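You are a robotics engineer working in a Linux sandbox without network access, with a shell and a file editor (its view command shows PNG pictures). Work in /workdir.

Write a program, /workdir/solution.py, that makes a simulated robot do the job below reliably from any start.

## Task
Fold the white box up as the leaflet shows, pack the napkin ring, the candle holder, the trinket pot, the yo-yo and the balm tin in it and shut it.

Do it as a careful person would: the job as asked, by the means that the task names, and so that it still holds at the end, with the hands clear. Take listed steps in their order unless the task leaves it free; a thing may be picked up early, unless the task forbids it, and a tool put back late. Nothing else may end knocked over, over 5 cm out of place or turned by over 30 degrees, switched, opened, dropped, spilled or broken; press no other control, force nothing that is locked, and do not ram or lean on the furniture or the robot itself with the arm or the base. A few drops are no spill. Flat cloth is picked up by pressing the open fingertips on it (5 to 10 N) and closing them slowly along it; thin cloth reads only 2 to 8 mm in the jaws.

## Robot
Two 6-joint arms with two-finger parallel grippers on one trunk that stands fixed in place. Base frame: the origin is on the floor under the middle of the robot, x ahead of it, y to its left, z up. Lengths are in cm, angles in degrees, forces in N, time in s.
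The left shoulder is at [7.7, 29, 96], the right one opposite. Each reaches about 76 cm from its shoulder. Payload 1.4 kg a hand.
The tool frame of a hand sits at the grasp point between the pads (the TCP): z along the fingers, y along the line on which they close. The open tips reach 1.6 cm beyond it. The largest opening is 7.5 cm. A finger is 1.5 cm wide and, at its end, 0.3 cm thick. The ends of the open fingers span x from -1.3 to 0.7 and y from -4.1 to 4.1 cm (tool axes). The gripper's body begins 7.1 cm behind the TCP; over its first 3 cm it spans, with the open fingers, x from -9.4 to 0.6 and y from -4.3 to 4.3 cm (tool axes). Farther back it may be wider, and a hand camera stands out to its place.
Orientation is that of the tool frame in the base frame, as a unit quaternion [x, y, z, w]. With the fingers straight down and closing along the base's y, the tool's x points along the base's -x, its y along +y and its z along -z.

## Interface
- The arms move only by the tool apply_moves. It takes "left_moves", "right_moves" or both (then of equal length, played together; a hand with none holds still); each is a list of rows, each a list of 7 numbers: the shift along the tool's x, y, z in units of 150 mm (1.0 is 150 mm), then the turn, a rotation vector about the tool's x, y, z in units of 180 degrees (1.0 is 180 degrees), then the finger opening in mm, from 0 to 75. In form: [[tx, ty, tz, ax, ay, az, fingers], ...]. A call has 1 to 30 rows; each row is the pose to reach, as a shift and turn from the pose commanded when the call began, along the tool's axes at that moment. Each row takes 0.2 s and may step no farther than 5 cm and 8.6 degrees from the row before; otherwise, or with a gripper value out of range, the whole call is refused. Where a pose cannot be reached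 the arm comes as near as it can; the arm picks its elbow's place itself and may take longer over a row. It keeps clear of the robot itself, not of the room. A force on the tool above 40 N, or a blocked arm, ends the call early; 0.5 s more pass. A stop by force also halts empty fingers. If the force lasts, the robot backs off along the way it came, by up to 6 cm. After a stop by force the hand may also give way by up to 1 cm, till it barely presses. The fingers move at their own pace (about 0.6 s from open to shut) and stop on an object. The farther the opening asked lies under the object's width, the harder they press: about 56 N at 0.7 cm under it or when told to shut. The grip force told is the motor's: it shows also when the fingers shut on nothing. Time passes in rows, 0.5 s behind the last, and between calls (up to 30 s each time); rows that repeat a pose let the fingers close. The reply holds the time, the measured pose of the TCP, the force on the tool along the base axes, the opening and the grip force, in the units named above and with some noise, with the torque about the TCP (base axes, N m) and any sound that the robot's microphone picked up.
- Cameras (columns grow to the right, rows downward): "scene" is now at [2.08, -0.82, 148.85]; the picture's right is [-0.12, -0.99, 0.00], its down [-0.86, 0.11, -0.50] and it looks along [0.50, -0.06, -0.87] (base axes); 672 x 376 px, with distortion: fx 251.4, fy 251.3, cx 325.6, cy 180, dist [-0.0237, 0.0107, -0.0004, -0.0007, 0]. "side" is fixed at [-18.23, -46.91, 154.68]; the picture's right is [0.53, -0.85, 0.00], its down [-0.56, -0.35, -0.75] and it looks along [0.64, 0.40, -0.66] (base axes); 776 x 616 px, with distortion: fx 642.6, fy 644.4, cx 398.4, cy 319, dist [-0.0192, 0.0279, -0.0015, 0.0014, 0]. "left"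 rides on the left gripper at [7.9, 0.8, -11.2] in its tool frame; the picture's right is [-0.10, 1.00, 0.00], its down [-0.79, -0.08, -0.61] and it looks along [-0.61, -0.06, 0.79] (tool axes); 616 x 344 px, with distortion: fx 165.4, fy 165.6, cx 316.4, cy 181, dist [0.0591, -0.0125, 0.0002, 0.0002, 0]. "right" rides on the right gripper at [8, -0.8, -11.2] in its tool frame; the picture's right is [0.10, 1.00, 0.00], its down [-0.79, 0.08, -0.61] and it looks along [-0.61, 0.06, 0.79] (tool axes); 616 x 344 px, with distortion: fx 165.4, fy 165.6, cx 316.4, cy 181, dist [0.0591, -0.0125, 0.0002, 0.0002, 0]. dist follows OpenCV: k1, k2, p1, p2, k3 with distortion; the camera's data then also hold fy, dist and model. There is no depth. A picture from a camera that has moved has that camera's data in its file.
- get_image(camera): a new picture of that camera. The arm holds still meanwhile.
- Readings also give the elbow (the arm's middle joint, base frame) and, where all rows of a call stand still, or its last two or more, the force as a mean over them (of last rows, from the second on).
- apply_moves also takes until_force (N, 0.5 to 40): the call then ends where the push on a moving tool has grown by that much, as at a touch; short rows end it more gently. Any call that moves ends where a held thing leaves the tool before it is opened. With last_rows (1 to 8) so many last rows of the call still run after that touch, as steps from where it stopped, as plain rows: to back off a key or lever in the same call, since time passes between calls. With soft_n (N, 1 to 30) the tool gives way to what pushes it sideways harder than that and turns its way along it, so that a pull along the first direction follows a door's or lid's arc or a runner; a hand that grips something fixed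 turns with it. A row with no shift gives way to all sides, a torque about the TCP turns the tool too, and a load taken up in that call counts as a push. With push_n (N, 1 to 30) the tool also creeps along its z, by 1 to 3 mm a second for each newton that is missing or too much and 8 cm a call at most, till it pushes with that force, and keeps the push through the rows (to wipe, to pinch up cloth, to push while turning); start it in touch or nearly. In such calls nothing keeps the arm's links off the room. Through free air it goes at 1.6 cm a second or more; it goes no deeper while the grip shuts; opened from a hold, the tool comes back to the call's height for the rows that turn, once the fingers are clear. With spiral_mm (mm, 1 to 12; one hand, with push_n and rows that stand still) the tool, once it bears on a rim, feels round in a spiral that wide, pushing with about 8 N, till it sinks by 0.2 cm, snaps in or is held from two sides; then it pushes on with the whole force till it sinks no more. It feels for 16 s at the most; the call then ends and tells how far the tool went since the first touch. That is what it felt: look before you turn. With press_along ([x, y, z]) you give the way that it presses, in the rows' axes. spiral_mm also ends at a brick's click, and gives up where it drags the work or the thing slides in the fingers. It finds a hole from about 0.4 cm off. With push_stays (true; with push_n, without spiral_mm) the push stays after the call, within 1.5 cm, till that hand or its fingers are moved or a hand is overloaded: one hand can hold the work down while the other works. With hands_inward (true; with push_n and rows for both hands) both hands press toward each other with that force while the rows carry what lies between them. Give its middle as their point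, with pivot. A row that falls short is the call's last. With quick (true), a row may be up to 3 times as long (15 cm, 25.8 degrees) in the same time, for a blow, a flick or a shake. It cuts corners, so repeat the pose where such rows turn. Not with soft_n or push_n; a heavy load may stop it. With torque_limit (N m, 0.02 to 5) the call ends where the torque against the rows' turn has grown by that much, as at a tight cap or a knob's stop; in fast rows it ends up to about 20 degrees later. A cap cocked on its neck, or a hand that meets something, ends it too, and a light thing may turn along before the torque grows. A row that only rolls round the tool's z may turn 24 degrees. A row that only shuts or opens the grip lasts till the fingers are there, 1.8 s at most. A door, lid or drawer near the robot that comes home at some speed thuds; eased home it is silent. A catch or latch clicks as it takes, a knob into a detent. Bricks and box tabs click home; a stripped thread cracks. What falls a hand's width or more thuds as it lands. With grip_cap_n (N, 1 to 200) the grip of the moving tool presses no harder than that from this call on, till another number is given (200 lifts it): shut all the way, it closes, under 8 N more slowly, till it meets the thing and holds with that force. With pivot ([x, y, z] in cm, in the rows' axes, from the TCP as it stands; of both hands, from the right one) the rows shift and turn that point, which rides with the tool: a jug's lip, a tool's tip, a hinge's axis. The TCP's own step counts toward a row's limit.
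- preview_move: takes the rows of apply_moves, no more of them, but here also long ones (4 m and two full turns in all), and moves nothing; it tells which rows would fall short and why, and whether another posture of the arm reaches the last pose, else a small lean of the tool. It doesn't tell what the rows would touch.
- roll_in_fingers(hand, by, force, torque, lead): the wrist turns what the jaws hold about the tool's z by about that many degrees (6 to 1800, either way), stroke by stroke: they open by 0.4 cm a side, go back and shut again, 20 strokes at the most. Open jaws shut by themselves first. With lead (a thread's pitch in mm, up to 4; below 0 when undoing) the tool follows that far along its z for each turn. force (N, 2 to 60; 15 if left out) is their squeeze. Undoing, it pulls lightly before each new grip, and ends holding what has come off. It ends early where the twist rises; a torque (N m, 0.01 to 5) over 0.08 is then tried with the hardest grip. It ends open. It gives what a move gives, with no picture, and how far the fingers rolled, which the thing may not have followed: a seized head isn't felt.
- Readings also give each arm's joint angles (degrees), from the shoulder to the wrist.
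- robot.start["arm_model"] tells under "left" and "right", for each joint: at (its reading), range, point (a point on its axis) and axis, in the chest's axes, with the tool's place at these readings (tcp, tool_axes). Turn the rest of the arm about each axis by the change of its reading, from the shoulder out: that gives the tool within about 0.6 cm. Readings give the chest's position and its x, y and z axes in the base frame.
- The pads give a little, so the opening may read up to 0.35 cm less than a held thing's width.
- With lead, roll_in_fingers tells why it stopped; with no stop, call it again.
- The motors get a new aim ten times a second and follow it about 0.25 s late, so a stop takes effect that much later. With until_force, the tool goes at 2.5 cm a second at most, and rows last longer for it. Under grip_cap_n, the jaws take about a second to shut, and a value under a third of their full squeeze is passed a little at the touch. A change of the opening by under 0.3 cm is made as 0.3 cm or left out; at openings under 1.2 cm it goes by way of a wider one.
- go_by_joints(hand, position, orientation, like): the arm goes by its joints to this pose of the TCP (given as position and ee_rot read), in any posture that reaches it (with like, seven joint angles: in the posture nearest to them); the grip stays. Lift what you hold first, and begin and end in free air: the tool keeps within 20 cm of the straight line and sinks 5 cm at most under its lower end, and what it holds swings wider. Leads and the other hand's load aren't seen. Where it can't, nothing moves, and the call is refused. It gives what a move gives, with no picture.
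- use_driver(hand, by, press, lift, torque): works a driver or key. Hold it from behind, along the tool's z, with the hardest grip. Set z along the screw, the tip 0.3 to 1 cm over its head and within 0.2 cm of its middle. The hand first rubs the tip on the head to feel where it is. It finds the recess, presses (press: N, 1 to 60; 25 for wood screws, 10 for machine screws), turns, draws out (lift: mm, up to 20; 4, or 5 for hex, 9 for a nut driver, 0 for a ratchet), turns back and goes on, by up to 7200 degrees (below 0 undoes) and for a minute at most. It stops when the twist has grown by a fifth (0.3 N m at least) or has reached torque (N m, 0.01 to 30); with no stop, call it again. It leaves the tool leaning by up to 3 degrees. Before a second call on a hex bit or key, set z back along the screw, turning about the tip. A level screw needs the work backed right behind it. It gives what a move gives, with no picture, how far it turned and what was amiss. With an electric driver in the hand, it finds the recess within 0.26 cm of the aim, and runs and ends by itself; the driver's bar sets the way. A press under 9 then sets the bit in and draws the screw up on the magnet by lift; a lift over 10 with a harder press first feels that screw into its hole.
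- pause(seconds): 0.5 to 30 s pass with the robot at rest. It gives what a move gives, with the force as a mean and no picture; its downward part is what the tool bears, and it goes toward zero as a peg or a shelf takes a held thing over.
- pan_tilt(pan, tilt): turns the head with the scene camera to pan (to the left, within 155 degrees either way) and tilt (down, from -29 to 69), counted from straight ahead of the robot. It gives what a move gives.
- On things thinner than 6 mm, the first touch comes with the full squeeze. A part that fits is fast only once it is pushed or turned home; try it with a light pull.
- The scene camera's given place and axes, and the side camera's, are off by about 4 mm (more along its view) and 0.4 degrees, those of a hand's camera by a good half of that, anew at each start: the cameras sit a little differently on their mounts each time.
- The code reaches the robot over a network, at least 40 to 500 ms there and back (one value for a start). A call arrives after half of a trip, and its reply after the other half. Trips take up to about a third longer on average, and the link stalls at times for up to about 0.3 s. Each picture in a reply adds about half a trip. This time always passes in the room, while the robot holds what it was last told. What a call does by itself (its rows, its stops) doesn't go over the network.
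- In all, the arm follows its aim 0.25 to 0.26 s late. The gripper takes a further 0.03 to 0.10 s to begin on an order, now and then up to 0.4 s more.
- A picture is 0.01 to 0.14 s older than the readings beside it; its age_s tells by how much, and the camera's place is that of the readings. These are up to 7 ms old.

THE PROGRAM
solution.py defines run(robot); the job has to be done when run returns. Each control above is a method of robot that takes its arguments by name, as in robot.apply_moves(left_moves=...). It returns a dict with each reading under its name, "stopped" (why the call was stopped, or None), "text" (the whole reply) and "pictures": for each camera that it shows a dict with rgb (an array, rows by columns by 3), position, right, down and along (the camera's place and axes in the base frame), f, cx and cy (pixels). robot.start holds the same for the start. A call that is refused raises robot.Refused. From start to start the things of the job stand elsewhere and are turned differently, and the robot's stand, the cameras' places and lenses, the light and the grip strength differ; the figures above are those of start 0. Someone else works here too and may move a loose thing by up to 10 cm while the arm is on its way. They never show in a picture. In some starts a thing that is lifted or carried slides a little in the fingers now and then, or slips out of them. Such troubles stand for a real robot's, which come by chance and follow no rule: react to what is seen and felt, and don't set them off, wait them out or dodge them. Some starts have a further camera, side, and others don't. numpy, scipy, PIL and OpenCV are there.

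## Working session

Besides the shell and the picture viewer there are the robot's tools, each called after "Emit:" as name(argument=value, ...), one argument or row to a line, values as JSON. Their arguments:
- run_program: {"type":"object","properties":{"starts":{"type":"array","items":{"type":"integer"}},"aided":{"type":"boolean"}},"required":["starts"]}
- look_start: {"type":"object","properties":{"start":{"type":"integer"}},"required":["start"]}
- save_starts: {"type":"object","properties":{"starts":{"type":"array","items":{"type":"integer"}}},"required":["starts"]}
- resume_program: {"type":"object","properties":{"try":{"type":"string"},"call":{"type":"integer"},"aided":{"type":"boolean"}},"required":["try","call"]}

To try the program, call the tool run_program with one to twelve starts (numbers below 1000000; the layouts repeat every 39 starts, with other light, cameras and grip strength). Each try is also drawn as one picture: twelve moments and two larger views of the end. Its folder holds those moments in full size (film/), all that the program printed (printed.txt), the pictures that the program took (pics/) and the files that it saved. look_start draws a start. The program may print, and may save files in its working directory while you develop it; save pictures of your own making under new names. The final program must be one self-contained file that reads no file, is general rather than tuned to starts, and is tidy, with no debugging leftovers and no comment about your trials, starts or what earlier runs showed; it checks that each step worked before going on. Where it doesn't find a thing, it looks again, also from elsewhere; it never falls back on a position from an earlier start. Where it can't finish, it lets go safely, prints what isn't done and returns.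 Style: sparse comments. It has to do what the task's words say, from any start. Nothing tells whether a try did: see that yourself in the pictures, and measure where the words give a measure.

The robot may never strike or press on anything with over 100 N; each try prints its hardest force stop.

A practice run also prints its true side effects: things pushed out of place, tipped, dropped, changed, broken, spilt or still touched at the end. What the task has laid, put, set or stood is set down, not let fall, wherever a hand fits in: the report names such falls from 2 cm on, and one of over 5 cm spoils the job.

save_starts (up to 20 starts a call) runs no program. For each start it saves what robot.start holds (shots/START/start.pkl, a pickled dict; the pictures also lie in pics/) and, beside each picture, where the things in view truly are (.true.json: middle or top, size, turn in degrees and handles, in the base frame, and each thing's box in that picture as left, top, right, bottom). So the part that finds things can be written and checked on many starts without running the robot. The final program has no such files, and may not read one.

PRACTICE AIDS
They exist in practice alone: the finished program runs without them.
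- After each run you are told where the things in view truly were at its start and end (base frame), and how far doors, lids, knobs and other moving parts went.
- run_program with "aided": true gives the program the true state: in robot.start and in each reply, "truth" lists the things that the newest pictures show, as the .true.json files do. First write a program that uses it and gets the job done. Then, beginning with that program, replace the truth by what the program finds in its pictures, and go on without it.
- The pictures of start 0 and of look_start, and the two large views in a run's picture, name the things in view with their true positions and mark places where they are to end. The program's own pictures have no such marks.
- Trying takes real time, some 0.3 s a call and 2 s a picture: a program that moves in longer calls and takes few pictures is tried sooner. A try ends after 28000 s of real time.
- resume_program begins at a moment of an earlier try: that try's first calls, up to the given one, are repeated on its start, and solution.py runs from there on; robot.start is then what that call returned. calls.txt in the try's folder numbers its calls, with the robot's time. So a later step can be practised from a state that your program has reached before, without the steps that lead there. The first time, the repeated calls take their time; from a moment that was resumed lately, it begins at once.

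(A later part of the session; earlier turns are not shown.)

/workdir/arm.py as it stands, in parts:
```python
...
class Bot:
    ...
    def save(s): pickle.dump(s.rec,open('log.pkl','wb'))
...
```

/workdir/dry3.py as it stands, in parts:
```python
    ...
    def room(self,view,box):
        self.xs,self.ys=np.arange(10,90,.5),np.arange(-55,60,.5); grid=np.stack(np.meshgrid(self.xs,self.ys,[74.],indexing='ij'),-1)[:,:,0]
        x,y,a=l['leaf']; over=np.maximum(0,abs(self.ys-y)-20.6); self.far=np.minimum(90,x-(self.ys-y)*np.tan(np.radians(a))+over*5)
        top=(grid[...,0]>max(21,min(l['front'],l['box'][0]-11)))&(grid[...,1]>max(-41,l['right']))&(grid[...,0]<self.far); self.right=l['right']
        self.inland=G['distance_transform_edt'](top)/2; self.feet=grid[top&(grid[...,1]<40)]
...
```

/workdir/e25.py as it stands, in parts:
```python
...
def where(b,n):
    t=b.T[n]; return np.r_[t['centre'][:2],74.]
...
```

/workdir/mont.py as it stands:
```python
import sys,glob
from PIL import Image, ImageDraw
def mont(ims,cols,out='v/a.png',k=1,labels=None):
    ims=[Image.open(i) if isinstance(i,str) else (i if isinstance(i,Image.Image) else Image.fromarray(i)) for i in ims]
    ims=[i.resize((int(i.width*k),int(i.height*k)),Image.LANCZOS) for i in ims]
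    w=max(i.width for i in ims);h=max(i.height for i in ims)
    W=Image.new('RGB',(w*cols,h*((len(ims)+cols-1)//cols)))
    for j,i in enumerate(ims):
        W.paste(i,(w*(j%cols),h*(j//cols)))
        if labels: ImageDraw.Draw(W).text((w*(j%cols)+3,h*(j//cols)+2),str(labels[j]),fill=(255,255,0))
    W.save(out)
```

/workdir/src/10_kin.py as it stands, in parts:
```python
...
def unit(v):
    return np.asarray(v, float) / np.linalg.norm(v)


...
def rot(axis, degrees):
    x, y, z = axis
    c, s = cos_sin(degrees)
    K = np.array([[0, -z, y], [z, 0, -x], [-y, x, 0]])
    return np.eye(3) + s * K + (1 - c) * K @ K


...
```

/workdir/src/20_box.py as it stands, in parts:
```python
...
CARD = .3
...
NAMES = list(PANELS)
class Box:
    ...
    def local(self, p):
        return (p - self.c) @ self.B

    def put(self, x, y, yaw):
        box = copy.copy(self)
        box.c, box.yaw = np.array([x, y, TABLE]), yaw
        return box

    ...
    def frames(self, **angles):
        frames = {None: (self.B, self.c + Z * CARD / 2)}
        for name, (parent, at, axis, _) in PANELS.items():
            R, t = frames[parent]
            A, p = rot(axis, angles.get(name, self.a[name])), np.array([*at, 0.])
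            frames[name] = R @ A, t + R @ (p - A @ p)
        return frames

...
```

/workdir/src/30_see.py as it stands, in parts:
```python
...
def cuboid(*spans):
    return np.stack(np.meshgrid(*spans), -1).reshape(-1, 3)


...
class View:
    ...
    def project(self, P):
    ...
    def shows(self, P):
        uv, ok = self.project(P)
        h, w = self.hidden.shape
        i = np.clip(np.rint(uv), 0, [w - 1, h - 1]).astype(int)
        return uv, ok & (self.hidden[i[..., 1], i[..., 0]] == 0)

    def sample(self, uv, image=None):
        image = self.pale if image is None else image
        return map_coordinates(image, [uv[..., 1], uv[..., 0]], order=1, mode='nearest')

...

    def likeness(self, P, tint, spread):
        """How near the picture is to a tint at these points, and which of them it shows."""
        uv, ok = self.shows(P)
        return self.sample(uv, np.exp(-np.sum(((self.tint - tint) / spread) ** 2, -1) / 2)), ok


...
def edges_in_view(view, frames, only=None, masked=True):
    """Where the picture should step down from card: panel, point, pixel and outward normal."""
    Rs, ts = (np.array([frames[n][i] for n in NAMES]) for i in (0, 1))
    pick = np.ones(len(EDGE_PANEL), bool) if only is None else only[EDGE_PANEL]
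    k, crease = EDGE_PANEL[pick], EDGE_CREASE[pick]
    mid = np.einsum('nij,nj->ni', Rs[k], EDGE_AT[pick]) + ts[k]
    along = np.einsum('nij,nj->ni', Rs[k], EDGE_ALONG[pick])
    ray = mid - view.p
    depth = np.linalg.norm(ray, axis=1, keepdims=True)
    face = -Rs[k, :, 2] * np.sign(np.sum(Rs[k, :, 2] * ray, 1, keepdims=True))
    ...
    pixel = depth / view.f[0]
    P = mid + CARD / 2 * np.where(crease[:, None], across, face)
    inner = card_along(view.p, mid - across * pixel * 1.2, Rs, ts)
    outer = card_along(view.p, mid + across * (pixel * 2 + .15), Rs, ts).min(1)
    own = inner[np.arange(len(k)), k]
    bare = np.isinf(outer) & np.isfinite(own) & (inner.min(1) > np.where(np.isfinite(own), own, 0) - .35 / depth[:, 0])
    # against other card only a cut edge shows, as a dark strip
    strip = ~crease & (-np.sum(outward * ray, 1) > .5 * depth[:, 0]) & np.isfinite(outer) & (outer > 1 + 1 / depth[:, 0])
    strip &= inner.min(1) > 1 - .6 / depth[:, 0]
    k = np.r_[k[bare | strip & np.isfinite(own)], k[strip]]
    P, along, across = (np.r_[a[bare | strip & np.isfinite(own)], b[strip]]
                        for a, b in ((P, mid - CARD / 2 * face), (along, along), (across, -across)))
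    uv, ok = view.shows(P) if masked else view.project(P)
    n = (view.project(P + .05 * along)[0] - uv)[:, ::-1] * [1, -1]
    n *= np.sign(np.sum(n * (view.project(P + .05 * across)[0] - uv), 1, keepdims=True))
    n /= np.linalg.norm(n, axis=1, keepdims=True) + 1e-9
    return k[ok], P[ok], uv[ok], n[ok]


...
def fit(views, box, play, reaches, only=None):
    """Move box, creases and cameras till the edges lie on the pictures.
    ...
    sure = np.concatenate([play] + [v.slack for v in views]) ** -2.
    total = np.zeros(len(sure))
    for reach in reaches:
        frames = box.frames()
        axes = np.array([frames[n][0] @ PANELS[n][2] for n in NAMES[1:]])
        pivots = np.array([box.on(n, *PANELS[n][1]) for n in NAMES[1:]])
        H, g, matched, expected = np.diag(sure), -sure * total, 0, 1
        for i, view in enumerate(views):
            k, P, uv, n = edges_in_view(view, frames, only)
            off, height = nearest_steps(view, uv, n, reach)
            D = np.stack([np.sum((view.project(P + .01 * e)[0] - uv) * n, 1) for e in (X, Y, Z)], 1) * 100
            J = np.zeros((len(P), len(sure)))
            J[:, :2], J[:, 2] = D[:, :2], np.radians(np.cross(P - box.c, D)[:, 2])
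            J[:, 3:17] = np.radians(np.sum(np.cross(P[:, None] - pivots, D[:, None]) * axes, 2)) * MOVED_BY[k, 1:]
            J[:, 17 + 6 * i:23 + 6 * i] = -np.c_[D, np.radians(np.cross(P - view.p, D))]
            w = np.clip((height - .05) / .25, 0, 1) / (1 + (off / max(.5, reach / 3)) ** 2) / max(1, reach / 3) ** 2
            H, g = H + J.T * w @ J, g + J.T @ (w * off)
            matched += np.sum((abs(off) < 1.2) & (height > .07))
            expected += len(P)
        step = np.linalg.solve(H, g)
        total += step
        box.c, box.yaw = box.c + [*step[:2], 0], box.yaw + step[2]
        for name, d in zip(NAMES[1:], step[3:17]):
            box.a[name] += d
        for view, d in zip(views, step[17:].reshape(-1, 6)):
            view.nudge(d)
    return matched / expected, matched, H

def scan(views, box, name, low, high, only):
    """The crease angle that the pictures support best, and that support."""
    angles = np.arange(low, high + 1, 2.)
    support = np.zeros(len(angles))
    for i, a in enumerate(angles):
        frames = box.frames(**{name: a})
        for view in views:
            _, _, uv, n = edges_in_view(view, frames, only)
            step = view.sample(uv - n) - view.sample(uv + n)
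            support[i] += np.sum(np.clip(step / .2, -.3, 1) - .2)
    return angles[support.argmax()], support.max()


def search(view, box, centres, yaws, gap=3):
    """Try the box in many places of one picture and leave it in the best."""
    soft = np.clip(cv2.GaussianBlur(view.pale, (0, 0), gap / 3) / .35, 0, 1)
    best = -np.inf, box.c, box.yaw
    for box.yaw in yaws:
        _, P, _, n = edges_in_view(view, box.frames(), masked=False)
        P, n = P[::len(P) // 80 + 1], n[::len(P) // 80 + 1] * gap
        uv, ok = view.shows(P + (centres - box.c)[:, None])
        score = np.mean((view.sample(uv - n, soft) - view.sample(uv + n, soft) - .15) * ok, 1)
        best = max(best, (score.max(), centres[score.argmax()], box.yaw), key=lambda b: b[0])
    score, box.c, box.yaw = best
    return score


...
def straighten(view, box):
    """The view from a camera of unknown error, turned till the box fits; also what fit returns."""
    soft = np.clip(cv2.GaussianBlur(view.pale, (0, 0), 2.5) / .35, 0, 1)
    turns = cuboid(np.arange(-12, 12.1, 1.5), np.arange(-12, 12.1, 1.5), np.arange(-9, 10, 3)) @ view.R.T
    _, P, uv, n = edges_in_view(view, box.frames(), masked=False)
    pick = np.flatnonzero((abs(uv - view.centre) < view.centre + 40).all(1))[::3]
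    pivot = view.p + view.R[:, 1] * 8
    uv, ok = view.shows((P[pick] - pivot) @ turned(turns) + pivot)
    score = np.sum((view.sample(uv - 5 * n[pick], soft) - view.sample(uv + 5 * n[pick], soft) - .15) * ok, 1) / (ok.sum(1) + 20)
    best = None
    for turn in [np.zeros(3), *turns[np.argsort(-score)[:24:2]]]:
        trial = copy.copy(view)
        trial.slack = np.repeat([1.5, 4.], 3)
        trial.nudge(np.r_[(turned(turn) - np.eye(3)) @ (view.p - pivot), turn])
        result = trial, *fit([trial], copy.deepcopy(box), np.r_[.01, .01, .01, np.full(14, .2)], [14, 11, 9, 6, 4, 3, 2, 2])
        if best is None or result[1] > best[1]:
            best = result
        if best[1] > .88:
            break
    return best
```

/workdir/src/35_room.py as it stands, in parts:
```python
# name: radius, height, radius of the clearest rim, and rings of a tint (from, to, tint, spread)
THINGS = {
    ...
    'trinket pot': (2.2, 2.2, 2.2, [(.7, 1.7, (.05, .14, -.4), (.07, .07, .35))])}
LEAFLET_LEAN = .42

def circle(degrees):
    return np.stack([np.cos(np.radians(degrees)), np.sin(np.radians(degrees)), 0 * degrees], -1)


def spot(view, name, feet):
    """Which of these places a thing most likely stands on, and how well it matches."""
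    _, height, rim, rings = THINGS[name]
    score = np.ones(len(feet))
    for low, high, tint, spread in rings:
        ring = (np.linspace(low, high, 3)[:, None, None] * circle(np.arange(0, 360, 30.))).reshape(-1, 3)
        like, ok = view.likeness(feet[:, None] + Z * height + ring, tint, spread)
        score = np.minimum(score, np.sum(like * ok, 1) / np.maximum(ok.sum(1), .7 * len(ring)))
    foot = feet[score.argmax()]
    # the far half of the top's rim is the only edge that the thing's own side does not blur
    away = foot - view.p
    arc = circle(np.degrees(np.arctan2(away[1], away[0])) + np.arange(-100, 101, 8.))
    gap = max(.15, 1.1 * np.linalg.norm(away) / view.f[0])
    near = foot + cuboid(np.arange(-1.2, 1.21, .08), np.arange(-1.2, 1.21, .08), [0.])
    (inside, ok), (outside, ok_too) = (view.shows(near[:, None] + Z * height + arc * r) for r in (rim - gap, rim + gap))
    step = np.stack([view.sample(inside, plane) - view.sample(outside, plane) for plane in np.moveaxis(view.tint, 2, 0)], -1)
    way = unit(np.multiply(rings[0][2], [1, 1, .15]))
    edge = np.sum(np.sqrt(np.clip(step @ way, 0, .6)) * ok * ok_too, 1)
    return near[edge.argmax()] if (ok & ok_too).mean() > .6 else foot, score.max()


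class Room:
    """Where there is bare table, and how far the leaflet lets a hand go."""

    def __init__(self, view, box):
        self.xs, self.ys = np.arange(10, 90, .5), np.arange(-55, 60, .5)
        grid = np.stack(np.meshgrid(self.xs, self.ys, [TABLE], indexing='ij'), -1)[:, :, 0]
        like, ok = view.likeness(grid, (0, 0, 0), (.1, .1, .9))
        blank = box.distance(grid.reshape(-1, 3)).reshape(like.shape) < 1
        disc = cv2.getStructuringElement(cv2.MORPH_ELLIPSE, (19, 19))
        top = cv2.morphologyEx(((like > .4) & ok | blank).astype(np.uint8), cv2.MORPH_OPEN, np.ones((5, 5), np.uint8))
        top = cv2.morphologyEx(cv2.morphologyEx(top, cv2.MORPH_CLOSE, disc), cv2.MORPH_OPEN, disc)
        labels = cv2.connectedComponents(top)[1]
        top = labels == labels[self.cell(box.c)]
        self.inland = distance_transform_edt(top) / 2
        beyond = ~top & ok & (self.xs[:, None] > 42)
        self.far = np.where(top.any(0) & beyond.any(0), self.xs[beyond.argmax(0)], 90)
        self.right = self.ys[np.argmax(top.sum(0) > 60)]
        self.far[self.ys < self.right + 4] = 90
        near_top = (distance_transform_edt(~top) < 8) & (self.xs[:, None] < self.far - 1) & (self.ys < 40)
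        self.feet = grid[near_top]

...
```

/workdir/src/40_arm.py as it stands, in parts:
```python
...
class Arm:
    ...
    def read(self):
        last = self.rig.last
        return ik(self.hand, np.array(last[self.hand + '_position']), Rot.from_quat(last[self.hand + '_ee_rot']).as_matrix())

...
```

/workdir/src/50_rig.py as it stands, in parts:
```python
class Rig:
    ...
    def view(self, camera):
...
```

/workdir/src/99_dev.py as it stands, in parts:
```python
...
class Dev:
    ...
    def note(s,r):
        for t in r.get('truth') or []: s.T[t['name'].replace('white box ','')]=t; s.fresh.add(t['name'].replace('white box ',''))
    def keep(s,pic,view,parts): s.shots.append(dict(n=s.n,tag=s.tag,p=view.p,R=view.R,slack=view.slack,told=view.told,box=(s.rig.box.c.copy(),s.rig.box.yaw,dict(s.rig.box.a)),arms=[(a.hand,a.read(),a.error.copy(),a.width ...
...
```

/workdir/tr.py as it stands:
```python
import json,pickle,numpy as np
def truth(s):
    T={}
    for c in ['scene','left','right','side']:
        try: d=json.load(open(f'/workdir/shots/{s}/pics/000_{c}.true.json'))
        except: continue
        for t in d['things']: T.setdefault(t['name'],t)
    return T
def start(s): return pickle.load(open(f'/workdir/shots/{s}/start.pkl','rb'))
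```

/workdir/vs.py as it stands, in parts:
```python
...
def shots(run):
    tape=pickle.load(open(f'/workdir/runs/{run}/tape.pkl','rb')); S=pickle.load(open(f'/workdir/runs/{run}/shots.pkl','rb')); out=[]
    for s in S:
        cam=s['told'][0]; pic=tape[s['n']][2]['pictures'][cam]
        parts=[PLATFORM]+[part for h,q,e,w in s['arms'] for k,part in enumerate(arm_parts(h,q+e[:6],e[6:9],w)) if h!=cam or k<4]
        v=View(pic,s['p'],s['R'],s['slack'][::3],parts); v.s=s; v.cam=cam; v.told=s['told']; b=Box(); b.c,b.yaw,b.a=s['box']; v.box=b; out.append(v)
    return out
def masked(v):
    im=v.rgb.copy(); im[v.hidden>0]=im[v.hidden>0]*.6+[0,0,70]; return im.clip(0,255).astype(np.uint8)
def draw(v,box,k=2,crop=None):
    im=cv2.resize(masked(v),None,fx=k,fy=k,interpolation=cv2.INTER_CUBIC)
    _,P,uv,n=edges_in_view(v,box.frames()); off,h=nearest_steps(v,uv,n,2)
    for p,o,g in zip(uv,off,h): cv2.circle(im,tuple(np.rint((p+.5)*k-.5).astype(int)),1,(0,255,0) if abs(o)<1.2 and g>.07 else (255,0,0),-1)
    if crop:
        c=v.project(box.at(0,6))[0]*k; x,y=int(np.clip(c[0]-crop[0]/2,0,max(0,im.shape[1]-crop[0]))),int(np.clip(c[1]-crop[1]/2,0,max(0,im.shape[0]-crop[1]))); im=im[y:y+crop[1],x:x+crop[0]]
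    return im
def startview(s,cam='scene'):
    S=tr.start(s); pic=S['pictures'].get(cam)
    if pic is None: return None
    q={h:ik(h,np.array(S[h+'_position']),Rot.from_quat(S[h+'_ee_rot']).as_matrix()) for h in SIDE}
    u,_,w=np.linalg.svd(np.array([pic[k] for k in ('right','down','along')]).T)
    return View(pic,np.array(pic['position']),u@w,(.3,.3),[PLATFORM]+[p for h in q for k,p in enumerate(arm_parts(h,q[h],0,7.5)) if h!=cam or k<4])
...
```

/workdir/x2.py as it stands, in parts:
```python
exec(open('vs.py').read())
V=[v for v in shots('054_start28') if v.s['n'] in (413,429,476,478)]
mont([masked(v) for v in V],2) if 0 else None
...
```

```bash
cd /workdir; cp -r src src_054; python - <<'E'
import re
def sub(f,a,b,n=1):
    s=open('src/'+f).read(); assert s.count(a)>=1,(f,a); assert n!=1 or s.count(a)==1,(f,a,s.count(a)); open('src/'+f,'w').write(s.replace(a,b))
# ---- seeing
sub('30_see.py','''"""Where the picture should step down from card: panel, point, pixel and outward normal."""''','''"""Where the picture should step down from card: panel, point, pixel, outward normal, and whether to the table."""''')
sub('30_see.py','''    strip &= inner.min(1) > 1 - .6 / depth[:, 0]
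    k = np.r_[k[bare | strip & np.isfinite(own)], k[strip]]
    P, along, across = (np.r_[a[bare | strip & np.isfinite(own)], b[strip]]
                        for a, b in ((P, mid - CARD / 2 * face), (along, along), (across, -across)))
''','''    strip &= np.where(k[:, None] == np.arange(len(NAMES)), np.inf, inner).min(1) > 1 - .1 / depth[:, 0]
    k, P, along, across, bare = (np.r_[a[bare | strip & np.isfinite(own)], b[strip]] for a, b in (
        (k, k), (P, mid - CARD / 2 * face), (along, along), (across, -across), (bare, bare)))
''')
sub('30_see.py','return k[ok], P[ok], uv[ok], n[ok]','return k[ok], P[ok], uv[ok], n[ok], bare[ok]')
sub('30_see.py','k, P, uv, n = edges_in_view(view, frames, only)','k, P, uv, n, bare = edges_in_view(view, frames, only)')
sub('30_see.py','''            matched += np.sum((abs(off) < 1.2) & (height > .07))
            expected += len(P)
''','''            found = (abs(off) < 1.2) & (height > .07)
            matched, expected = matched + found.sum(), expected + np.sum(found | bare)
''')
sub('30_see.py','_, _, uv, n = edges_in_view(view, frames, only)','uv, n = edges_in_view(view, frames, only)[2:4]')
sub('30_see.py','_, P, _, n = edges_in_view(view, box.frames(), masked=False)','_, P, _, n, _ = edges_in_view(view, box.frames(), masked=False)')
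sub('30_see.py','_, P, uv, n = edges_in_view(view, box.frames(), masked=False)','_, P, uv, n, _ = edges_in_view(view, box.frames(), masked=False)')
sub('30_see.py','''    def likeness(self, P, tint, spread):
        """How near the picture is to a tint at these points, and which of them it shows."""
        uv, ok = self.shows(P)
        return self.sample(uv, np.exp(-np.sum(((self.tint - tint) / spread) ** 2, -1) / 2)), ok
''','''    def tints(self, P):
        """Redness, blueness and brightness beside the table's at these points, and which of them the picture shows."""
        uv, ok = self.shows(P)
        return np.stack([self.sample(uv, plane) for plane in np.moveaxis(self.tint, 2, 0)], -1), ok


def likeness(tints, tint, spread):
    return np.exp(-np.sum(((tints - tint) / spread) ** 2, -1) / 2)
''')
s=open('src/35_room.py').read()
a=s.index('# name: radius'); b=s.index('LEAFLET_LEAN')
s=s[:a]+'''# name: radius, height, radius of the clearest rim, and rings of a tint (from, to, tint, spread);
# a second ring's brightness counts from the first one's
THINGS = {
    'balm tin': (2.4, 1.9, 2.4, [(.8, 2., (-.06, -.62, .45), (.1, .22, .5))]),
    'yo-yo': (2.5, 2.1, 2.45, [(.8, 2., (.72, .02, -.52), (.2, .12, .45))]),
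    'candle holder': (2.7, 2.1, 1.85, [(.5, 1.4, (-.23, .21, .7), (.07, .07, .45)), (2.15, 2.5, (-.04, -.08, -.45), (.08, .1, .45))]),
    'napkin ring': (2.3, 2., 2.3, [(1.7, 2.05, (-.17, .12, .55), (.07, .07, .45)), (.3, 1., (-.1, .08, -.85), (.18, .15, .4))]),
    'trinket pot': (2.2, 2.2, 2.2, [(.7, 1.7, (.05, .14, -.4), (.07, .07, .35))])}
'''+s[b:]
a=s.index('def spot('); b=s.index('class Room')
s=s[:a]+'''def spot(view, name, feet):
    """Which of these places a thing most likely stands on, and how well it matches."""
    _, height, _, rings = THINGS[name]
    score, level = np.ones(len(feet)), 0
    for low, high, tint, spread in rings:
        ring = (np.linspace(low, high, 3)[:, None, None] * circle(np.arange(0, 360, 30.))).reshape(-1, 3)
        tints, ok = view.tints(feet[:, None] + Z * height + ring)
        score = np.minimum(score, np.sum(likeness(tints - level, tint, spread) * ok, 1) / np.maximum(ok.sum(1), .7 * len(ring)))
        level = tints.mean(1, keepdims=True) * Z
    return feet[score.argmax()], score.max()


def pinpoint(view, name, foot):
    """Go by the far half of the top's rim, the only edge that the thing's own side does not blur."""
    _, height, rim, rings = THINGS[name]
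    away = foot - view.p
    arc = circle(np.degrees(np.arctan2(away[1], away[0])) + np.arange(-100, 101, 8.))
    gap = max(.15, 1.1 * np.linalg.norm(away) / view.f[0])
    near = foot + cuboid(np.arange(-1.2, 1.21, .08), np.arange(-1.2, 1.21, .08), [0.])
    (inside, ok), (outside, ok_too) = (view.tints(near[:, None] + Z * height + arc * r) for r in (rim - gap, rim + gap))
    way = unit(np.multiply(rings[0][2], [1, 1, .15]))
    edge = np.sum(np.sqrt(np.clip((inside - outside) @ way, 0, .6)) * ok * ok_too, 1)
    return near[edge.argmax()] if (ok & ok_too).mean() > .6 else foot


'''+s[b:]
s=s.replace('''        like, ok = view.likeness(grid, (0, 0, 0), (.1, .1, .9))
''','''        tints, ok = view.tints(grid)
        like = likeness(tints, 0, (.1, .1, .9))
''')
open('src/35_room.py','w').write(s)
s=open('vs.py').read().replace('_,P,uv,n=edges_in_view','_,P,uv,n,_=edges_in_view'); open('vs.py','w').write(s)
E
cat > /tmp/t1.py <<'E'
exec(open('/workdir/vs.py').read())
import os
res={n:[] for n in THINGS}
for s in sorted(int(x) for x in os.listdir('/workdir/shots') if x.isdigit()):
    v=startview(s); T=tr.truth(s); b=Box()
    if 'white box' not in T: continue
    b=b.put(*T['white box']['centre'][:2],T['white box']['yaw']); room=Room(v,b)
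    for n in THINGS:
        if n not in T: continue
        c=np.r_[T[n]['centre'][:2],74]; vis=v.shows(c+Z*2+2.3*circle(np.arange(0,360,30.)))[1].mean()
        f,sc=spot(v,n,room.feet); far=room.feet[np.linalg.norm(room.feet-c,axis=1)>3.5]; f2,s2=spot(v,n,far)
        res[n].append((s,vis,sc,np.linalg.norm(pinpoint(v,n,f)-c),s2))
for n,r in res.items():
    r=np.array(r); g=r[r[:,1]>.9]; print(n,len(g),'score min/med',g[:,2].min().round(2),np.median(g[:,2]).round(2),'err max',g[:,3].max().round(2),'false max',np.sort(r[:,4])[-3:])
for run,ns in (('054_start28',(413,429,460,476,484)),('054_start0',(535,552,693,709,717))):
  for v in [v for v in shots(run) if v.s['n'] in ns]:
    T=v.s['T']; w=T['white box']; b=copy.deepcopy(v.box); sh=fit([v],b,np.r_[1,1,2,[2. if abs(b.a[n])>3 else .2 for n in NAMES[1:]]],[8,5,3,2])[0]
    feet=b.c+cuboid(np.arange(-6,6.1,.3),np.arange(-6,6.1,.3),[.3]); o=[]
    for n in THINGS:
        f,sc=spot(v,n,feet); l=(np.array(T[n]['centre'])-w['centre'])@rot(Z,w['yaw']); o.append(f"{n[:4]} {sc:.2f} "+(f"in {np.linalg.norm((b.local(f)-l)[:2]):.1f}" if abs(l[:2]).max()<7 else 'out'))
    print(run,v.cam,round(sh,2),' | '.join(o))
E
python /tmp/t1.py
```

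```text
balm tin 29 score min/med 0.31 0.85 err max 1.55 false max [0.34 0.38 0.43]
yo-yo 33 score min/med 0.63 0.89 err max 1.75 false max [0.43 0.48 0.6 ]
candle holder 29 score min/med 0.53 0.65 err max 1.46 false max [0.47 0.49 0.5 ]
napkin ring 36 score min/med 0.51 0.67 err max 1.52 false max [0.27 0.28 0.28]
trinket pot 33 score min/med 0.57 0.77 err max 1.52 false max [0.31 0.36 0.43]
054_start28 right 0.98 balm 0.87 in 0.6 | yo-y 0.00 out | cand 0.04 out | napk 0.07 out | trin 0.00 out
054_start28 right 0.95 balm 0.87 in 0.2 | yo-y 0.89 in 0.4 | cand 0.05 out | napk 0.08 out | trin 0.05 out
054_start28 right 0.97 balm 0.84 in 0.5 | yo-y 0.86 in 0.3 | cand 0.68 in 0.2 | napk 0.13 out | trin 0.04 out
054_start28 right 0.99 balm 0.85 in 0.2 | yo-y 0.85 in 0.1 | cand 0.65 in 0.2 | napk 0.57 in 0.2 | trin 0.04 out
054_start28 scene 0.99 balm 0.85 in 0.4 | yo-y 0.79 in 0.4 | cand 0.48 in 0.4 | napk 0.52 in 0.3 | trin 0.11 out
054_start0 right 0.91 balm 0.82 in 0.4 | yo-y 0.00 out | cand 0.05 out | napk 0.09 out | trin 0.00 out
054_start0 right 0.84 balm 0.85 in 0.4 | yo-y 0.89 in 0.0 | cand 0.05 out | napk 0.07 out | trin 0.08 out
054_start0 right 0.92 balm 0.79 in 0.5 | yo-y 0.76 in 0.3 | cand 0.76 in 0.2 | napk 0.15 out | trin 0.05 out
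054_start0 right 0.88 balm 0.81 in 0.5 | yo-y 0.80 in 0.3 | cand 0.76 in 0.2 | napk 0.55 in 0.1 | trin 0.05 out
054_start0 scene 0.99 balm 0.70 in 0.4 | yo-y 0.65 in 0.4 | cand 0.37 in 0.6 | napk 0.50 in 0.3 | trin 0.08 out
```

```bash
cd /workdir; cat > /tmp/t2.py <<'E'
exec(open('/workdir/vs.py').read())
import os
from PIL import Image
ims=[]
def crop(v,p,t):
    c=v.project(p+Z*2)[0]; im=cv2.resize(cv2.getRectSubPix(masked(v),(40,40),tuple(map(float,c))),(160,160),interpolation=cv2.INTER_CUBIC); cv2.putText(im,t,(2,12),0,.4,(0,255,0)); ims.append(im)
for s in sorted(int(x) for x in os.listdir('/workdir/shots') if x.isdigit()):
    v=startview(s); T=tr.truth(s); b=Box()
    if 'white box' not in T: continue
    b=b.put(*T['white box']['centre'][:2],T['white box']['yaw']); room=Room(v,b)
    for n in THINGS:
        if n not in T: continue
        c=np.r_[T[n]['centre'][:2],74]; vis=v.shows(c+Z*2+2.3*circle(np.arange(0,360,30.)))[1].mean()
        f,sc=spot(v,n,room.feet); far=room.feet[np.linalg.norm(room.feet-c,axis=1)>3.5]; f2,s2=spot(v,n,far)
        if vis>.9 and sc<.55: crop(v,c,f'{s} {n[:6]} LOW {sc:.2f}')
        if s2>.4: crop(v,f2,f'{s} {n[:6]} F {s2:.2f} d{np.linalg.norm(f2-c):.0f}')
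ims+=[ims[0]*0]*(-len(ims)%8)
Image.fromarray(np.vstack([np.hstack(ims[i:i+8]) for i in range(0,len(ims),8)])).save('/workdir/v/a.png')
E
python /tmp/t2.py
```

```text
(no output)
```

View /workdir/v/a.png

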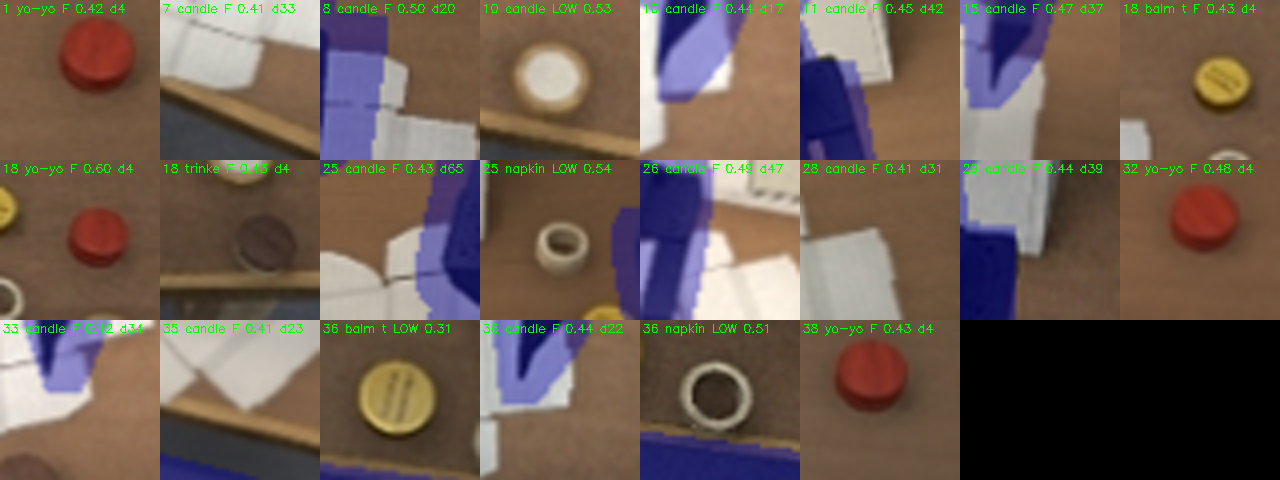

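```bash
cd /workdir; cat > /tmp/t3.py <<'E'
exec(open('/workdir/vs.py').read())
import os
res={}
for s in sorted(int(x) for x in os.listdir('/workdir/shots') if x.isdigit()):
  for cam in ('scene','right'):
    v=startview(s,cam); T=tr.truth(s)
    for n in THINGS:
        if n not in T: continue
        c=np.r_[T[n]['centre'][:2],74]; vis=v.shows(c+Z*2+3*circle(np.arange(0,360,30.)))[1].mean()
        if vis<.99 or np.linalg.norm(c-v.p)>(45 if cam=='right' else 200): continue
        f,sc=spot(v,n,c+cuboid(np.arange(-3,3,.3),np.arange(-3,3,.3),[0.])); f=pinpoint(v,n,f); lv=0
        if sc<.2: continue
        for k,(lo,hi,_,_) in enumerate(THINGS[n][3]):
            t=v.tints(f+Z*THINGS[n][1]+(np.linspace(lo,hi,3)[:,None,None]*circle(np.arange(0,360,30.))).reshape(-1,3))[0]; res.setdefault((n,k,cam),[]).append(np.r_[np.median(t,0)-lv,t.std(0)]); lv=t.mean(0)*Z
for k,r in sorted(res.items()): r=np.array(r); print(k,len(r),'min',r.min(0)[:3],'med',np.median(r,0)[:3],'max',r.max(0)[:3],'std in',np.median(r,0)[3:])
E
python /tmp/t3.py
```

```text
('balm tin', 0, 'right') 11 min [-0.08 -0.69  0.39] med [-0.05 -0.63  0.46] max [-0.03 -0.33  0.55] std in [0.01 0.11 0.09]
('balm tin', 0, 'scene') 28 min [-0.09 -0.7   0.24] med [-0.07 -0.63  0.47] max [-0.04 -0.29  0.54] std in [0.01 0.12 0.1 ]
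('candle holder', 0, 'right') 14 min [-0.23  0.19  0.57] med [-0.22  0.2   0.72] max [-0.19  0.22  0.76] std in [0.01 0.01 0.02]
('candle holder', 0, 'scene') 29 min [-0.25  0.2   0.55] med [-0.23  0.21  0.73] max [-0.21  0.24  0.84] std in [0.01 0.02 0.03]
('candle holder', 1, 'right') 14 min [-0.06 -0.13 -0.48] med [-0.04 -0.08 -0.43] max [-0.01 -0.05 -0.4 ] std in [0.04 0.05 0.14]
('candle holder', 1, 'scene') 29 min [-0.09 -0.06 -0.48] med [-0.07 -0.03 -0.44] max [-0.04  0.   -0.4 ] std in [0.05 0.05 0.17]
('napkin ring', 0, 'right') 13 min [-0.16  0.08  0.35] med [-0.15  0.1   0.49] max [-0.12  0.14  0.57] std in [0.01 0.02 0.12]
('napkin ring', 0, 'scene') 31 min [-0.18  0.09  0.26] med [-0.16  0.11  0.47] max [-0.13  0.13  0.58] std in [0.01 0.01 0.07]
('napkin ring', 1, 'right') 13 min [-0.08 -0.02 -1.08] med [-0.    0.02 -0.92] max [ 0.05  0.05 -0.74] std in [0.03 0.02 0.08]
('napkin ring', 1, 'scene') 31 min [-0.12 -0.03 -1.03] med [-0.02  0.   -0.84] max [ 0.02  0.05 -0.55] std in [0.04 0.03 0.14]
('trinket pot', 0, 'right') 16 min [ 0.01  0.09 -0.62] med [ 0.04  0.12 -0.39] max [ 0.09  0.14 -0.28] std in [0.02 0.02 0.06]
('trinket pot', 0, 'scene') 32 min [-0.    0.08 -0.63] med [ 0.04  0.12 -0.39] max [ 0.08  0.14 -0.26] std in [0.02 0.02 0.06]
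('yo-yo', 0, 'right') 11 min [ 0.63 -0.03 -0.83] med [ 0.67  0.04 -0.5 ] max [ 0.78  0.08 -0.43] std in [0.03 0.02 0.05]
('yo-yo', 0, 'scene') 33 min [ 0.63 -0.05 -0.93] med [ 0.71  0.01 -0.52] max [ 0.78  0.06 -0.37] std in [0.04 0.02 0.05]
```

```bash
cd /workdir; python - <<'E'
def sub(f,a,b,n=1):
    s=open('src/'+f).read(); assert s.count(a)==1,(f,a,s.count(a)); open('src/'+f,'w').write(s.replace(a,b))
sub('35_room.py','(-.06, -.62, .45), (.1, .22, .5)','(-.06, -.56, .45), (.08, .28, .5)')
sub('35_room.py','(-.04, -.08, -.45), (.08, .1, .45)','(-.05, -.06, -.45), (.08, .1, .35)')
sub('35_room.py','(-.17, .12, .55), (.07, .07, .45)','(-.17, .12, .45), (.07, .07, .45)')
sub('35_room.py','(.05, .14, -.4), (.07, .07, .35)','(.04, .125, -.42), (.07, .06, .35)')
sub('35_room.py','''        score = np.minimum(score, np.sum(likeness(tints - level, tint, spread) * ok, 1) / np.maximum(ok.sum(1), .7 * len(ring)))
''','''        like = np.sum(np.sqrt(likeness(tints - level, tint, spread)) * ok, 1) / np.maximum(ok.sum(1), .7 * len(ring))
        score = np.minimum(score, like ** 2)
''')
E
sed -i 's/axis=1)>3.5\]/axis=1)>5]/' /tmp/t1.py; python /tmp/t1.py
```

```text
balm tin 29 score min/med 0.54 0.86 err max 1.55 false max [0.16 0.16 0.17]
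yo-yo 33 score min/med 0.63 0.89 err max 1.75 false max [0.04 0.05 0.09]
candle holder 29 score min/med 0.55 0.68 err max 1.46 false max [0.38 0.4  0.41]
napkin ring 36 score min/med 0.5 0.67 err max 1.52 false max [0.2  0.2  0.21]
trinket pot 33 score min/med 0.6 0.8 err max 1.59 false max [0.23 0.24 0.26]
054_start28 right 0.98 balm 0.86 in 0.6 | yo-y 0.00 out | cand 0.01 out | napk 0.04 out | trin 0.00 out
054_start28 right 0.95 balm 0.87 in 0.2 | yo-y 0.89 in 0.4 | cand 0.01 out | napk 0.04 out | trin 0.00 out
054_start28 right 0.97 balm 0.88 in 0.2 | yo-y 0.85 in 0.3 | cand 0.61 in 0.2 | napk 0.09 out | trin 0.00 out
054_start28 right 0.99 balm 0.89 in 0.3 | yo-y 0.85 in 0.1 | cand 0.56 in 0.2 | napk 0.53 in 0.2 | trin 0.01 out
054_start28 scene 0.99 balm 0.87 in 0.4 | yo-y 0.78 in 0.4 | cand 0.50 in 0.1 | napk 0.51 in 0.3 | trin 0.02 out
054_start0 right 0.91 balm 0.82 in 0.4 | yo-y 0.00 out | cand 0.01 out | napk 0.05 out | trin 0.00 out
054_start0 right 0.84 balm 0.86 in 0.4 | yo-y 0.89 in 0.0 | cand 0.01 out | napk 0.05 out | trin 0.01 out
054_start0 right 0.92 balm 0.82 in 0.5 | yo-y 0.75 in 0.3 | cand 0.70 in 0.2 | napk 0.10 out | trin 0.01 out
054_start0 right 0.88 balm 0.80 in 0.5 | yo-y 0.80 in 0.3 | cand 0.69 in 0.2 | napk 0.56 in 0.2 | trin 0.00 out
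054_start0 scene 0.99 balm 0.78 in 0.3 | yo-y 0.63 in 0.4 | cand 0.32 in 0.3 | napk 0.49 in 0.3 | trin 0.01 out
```

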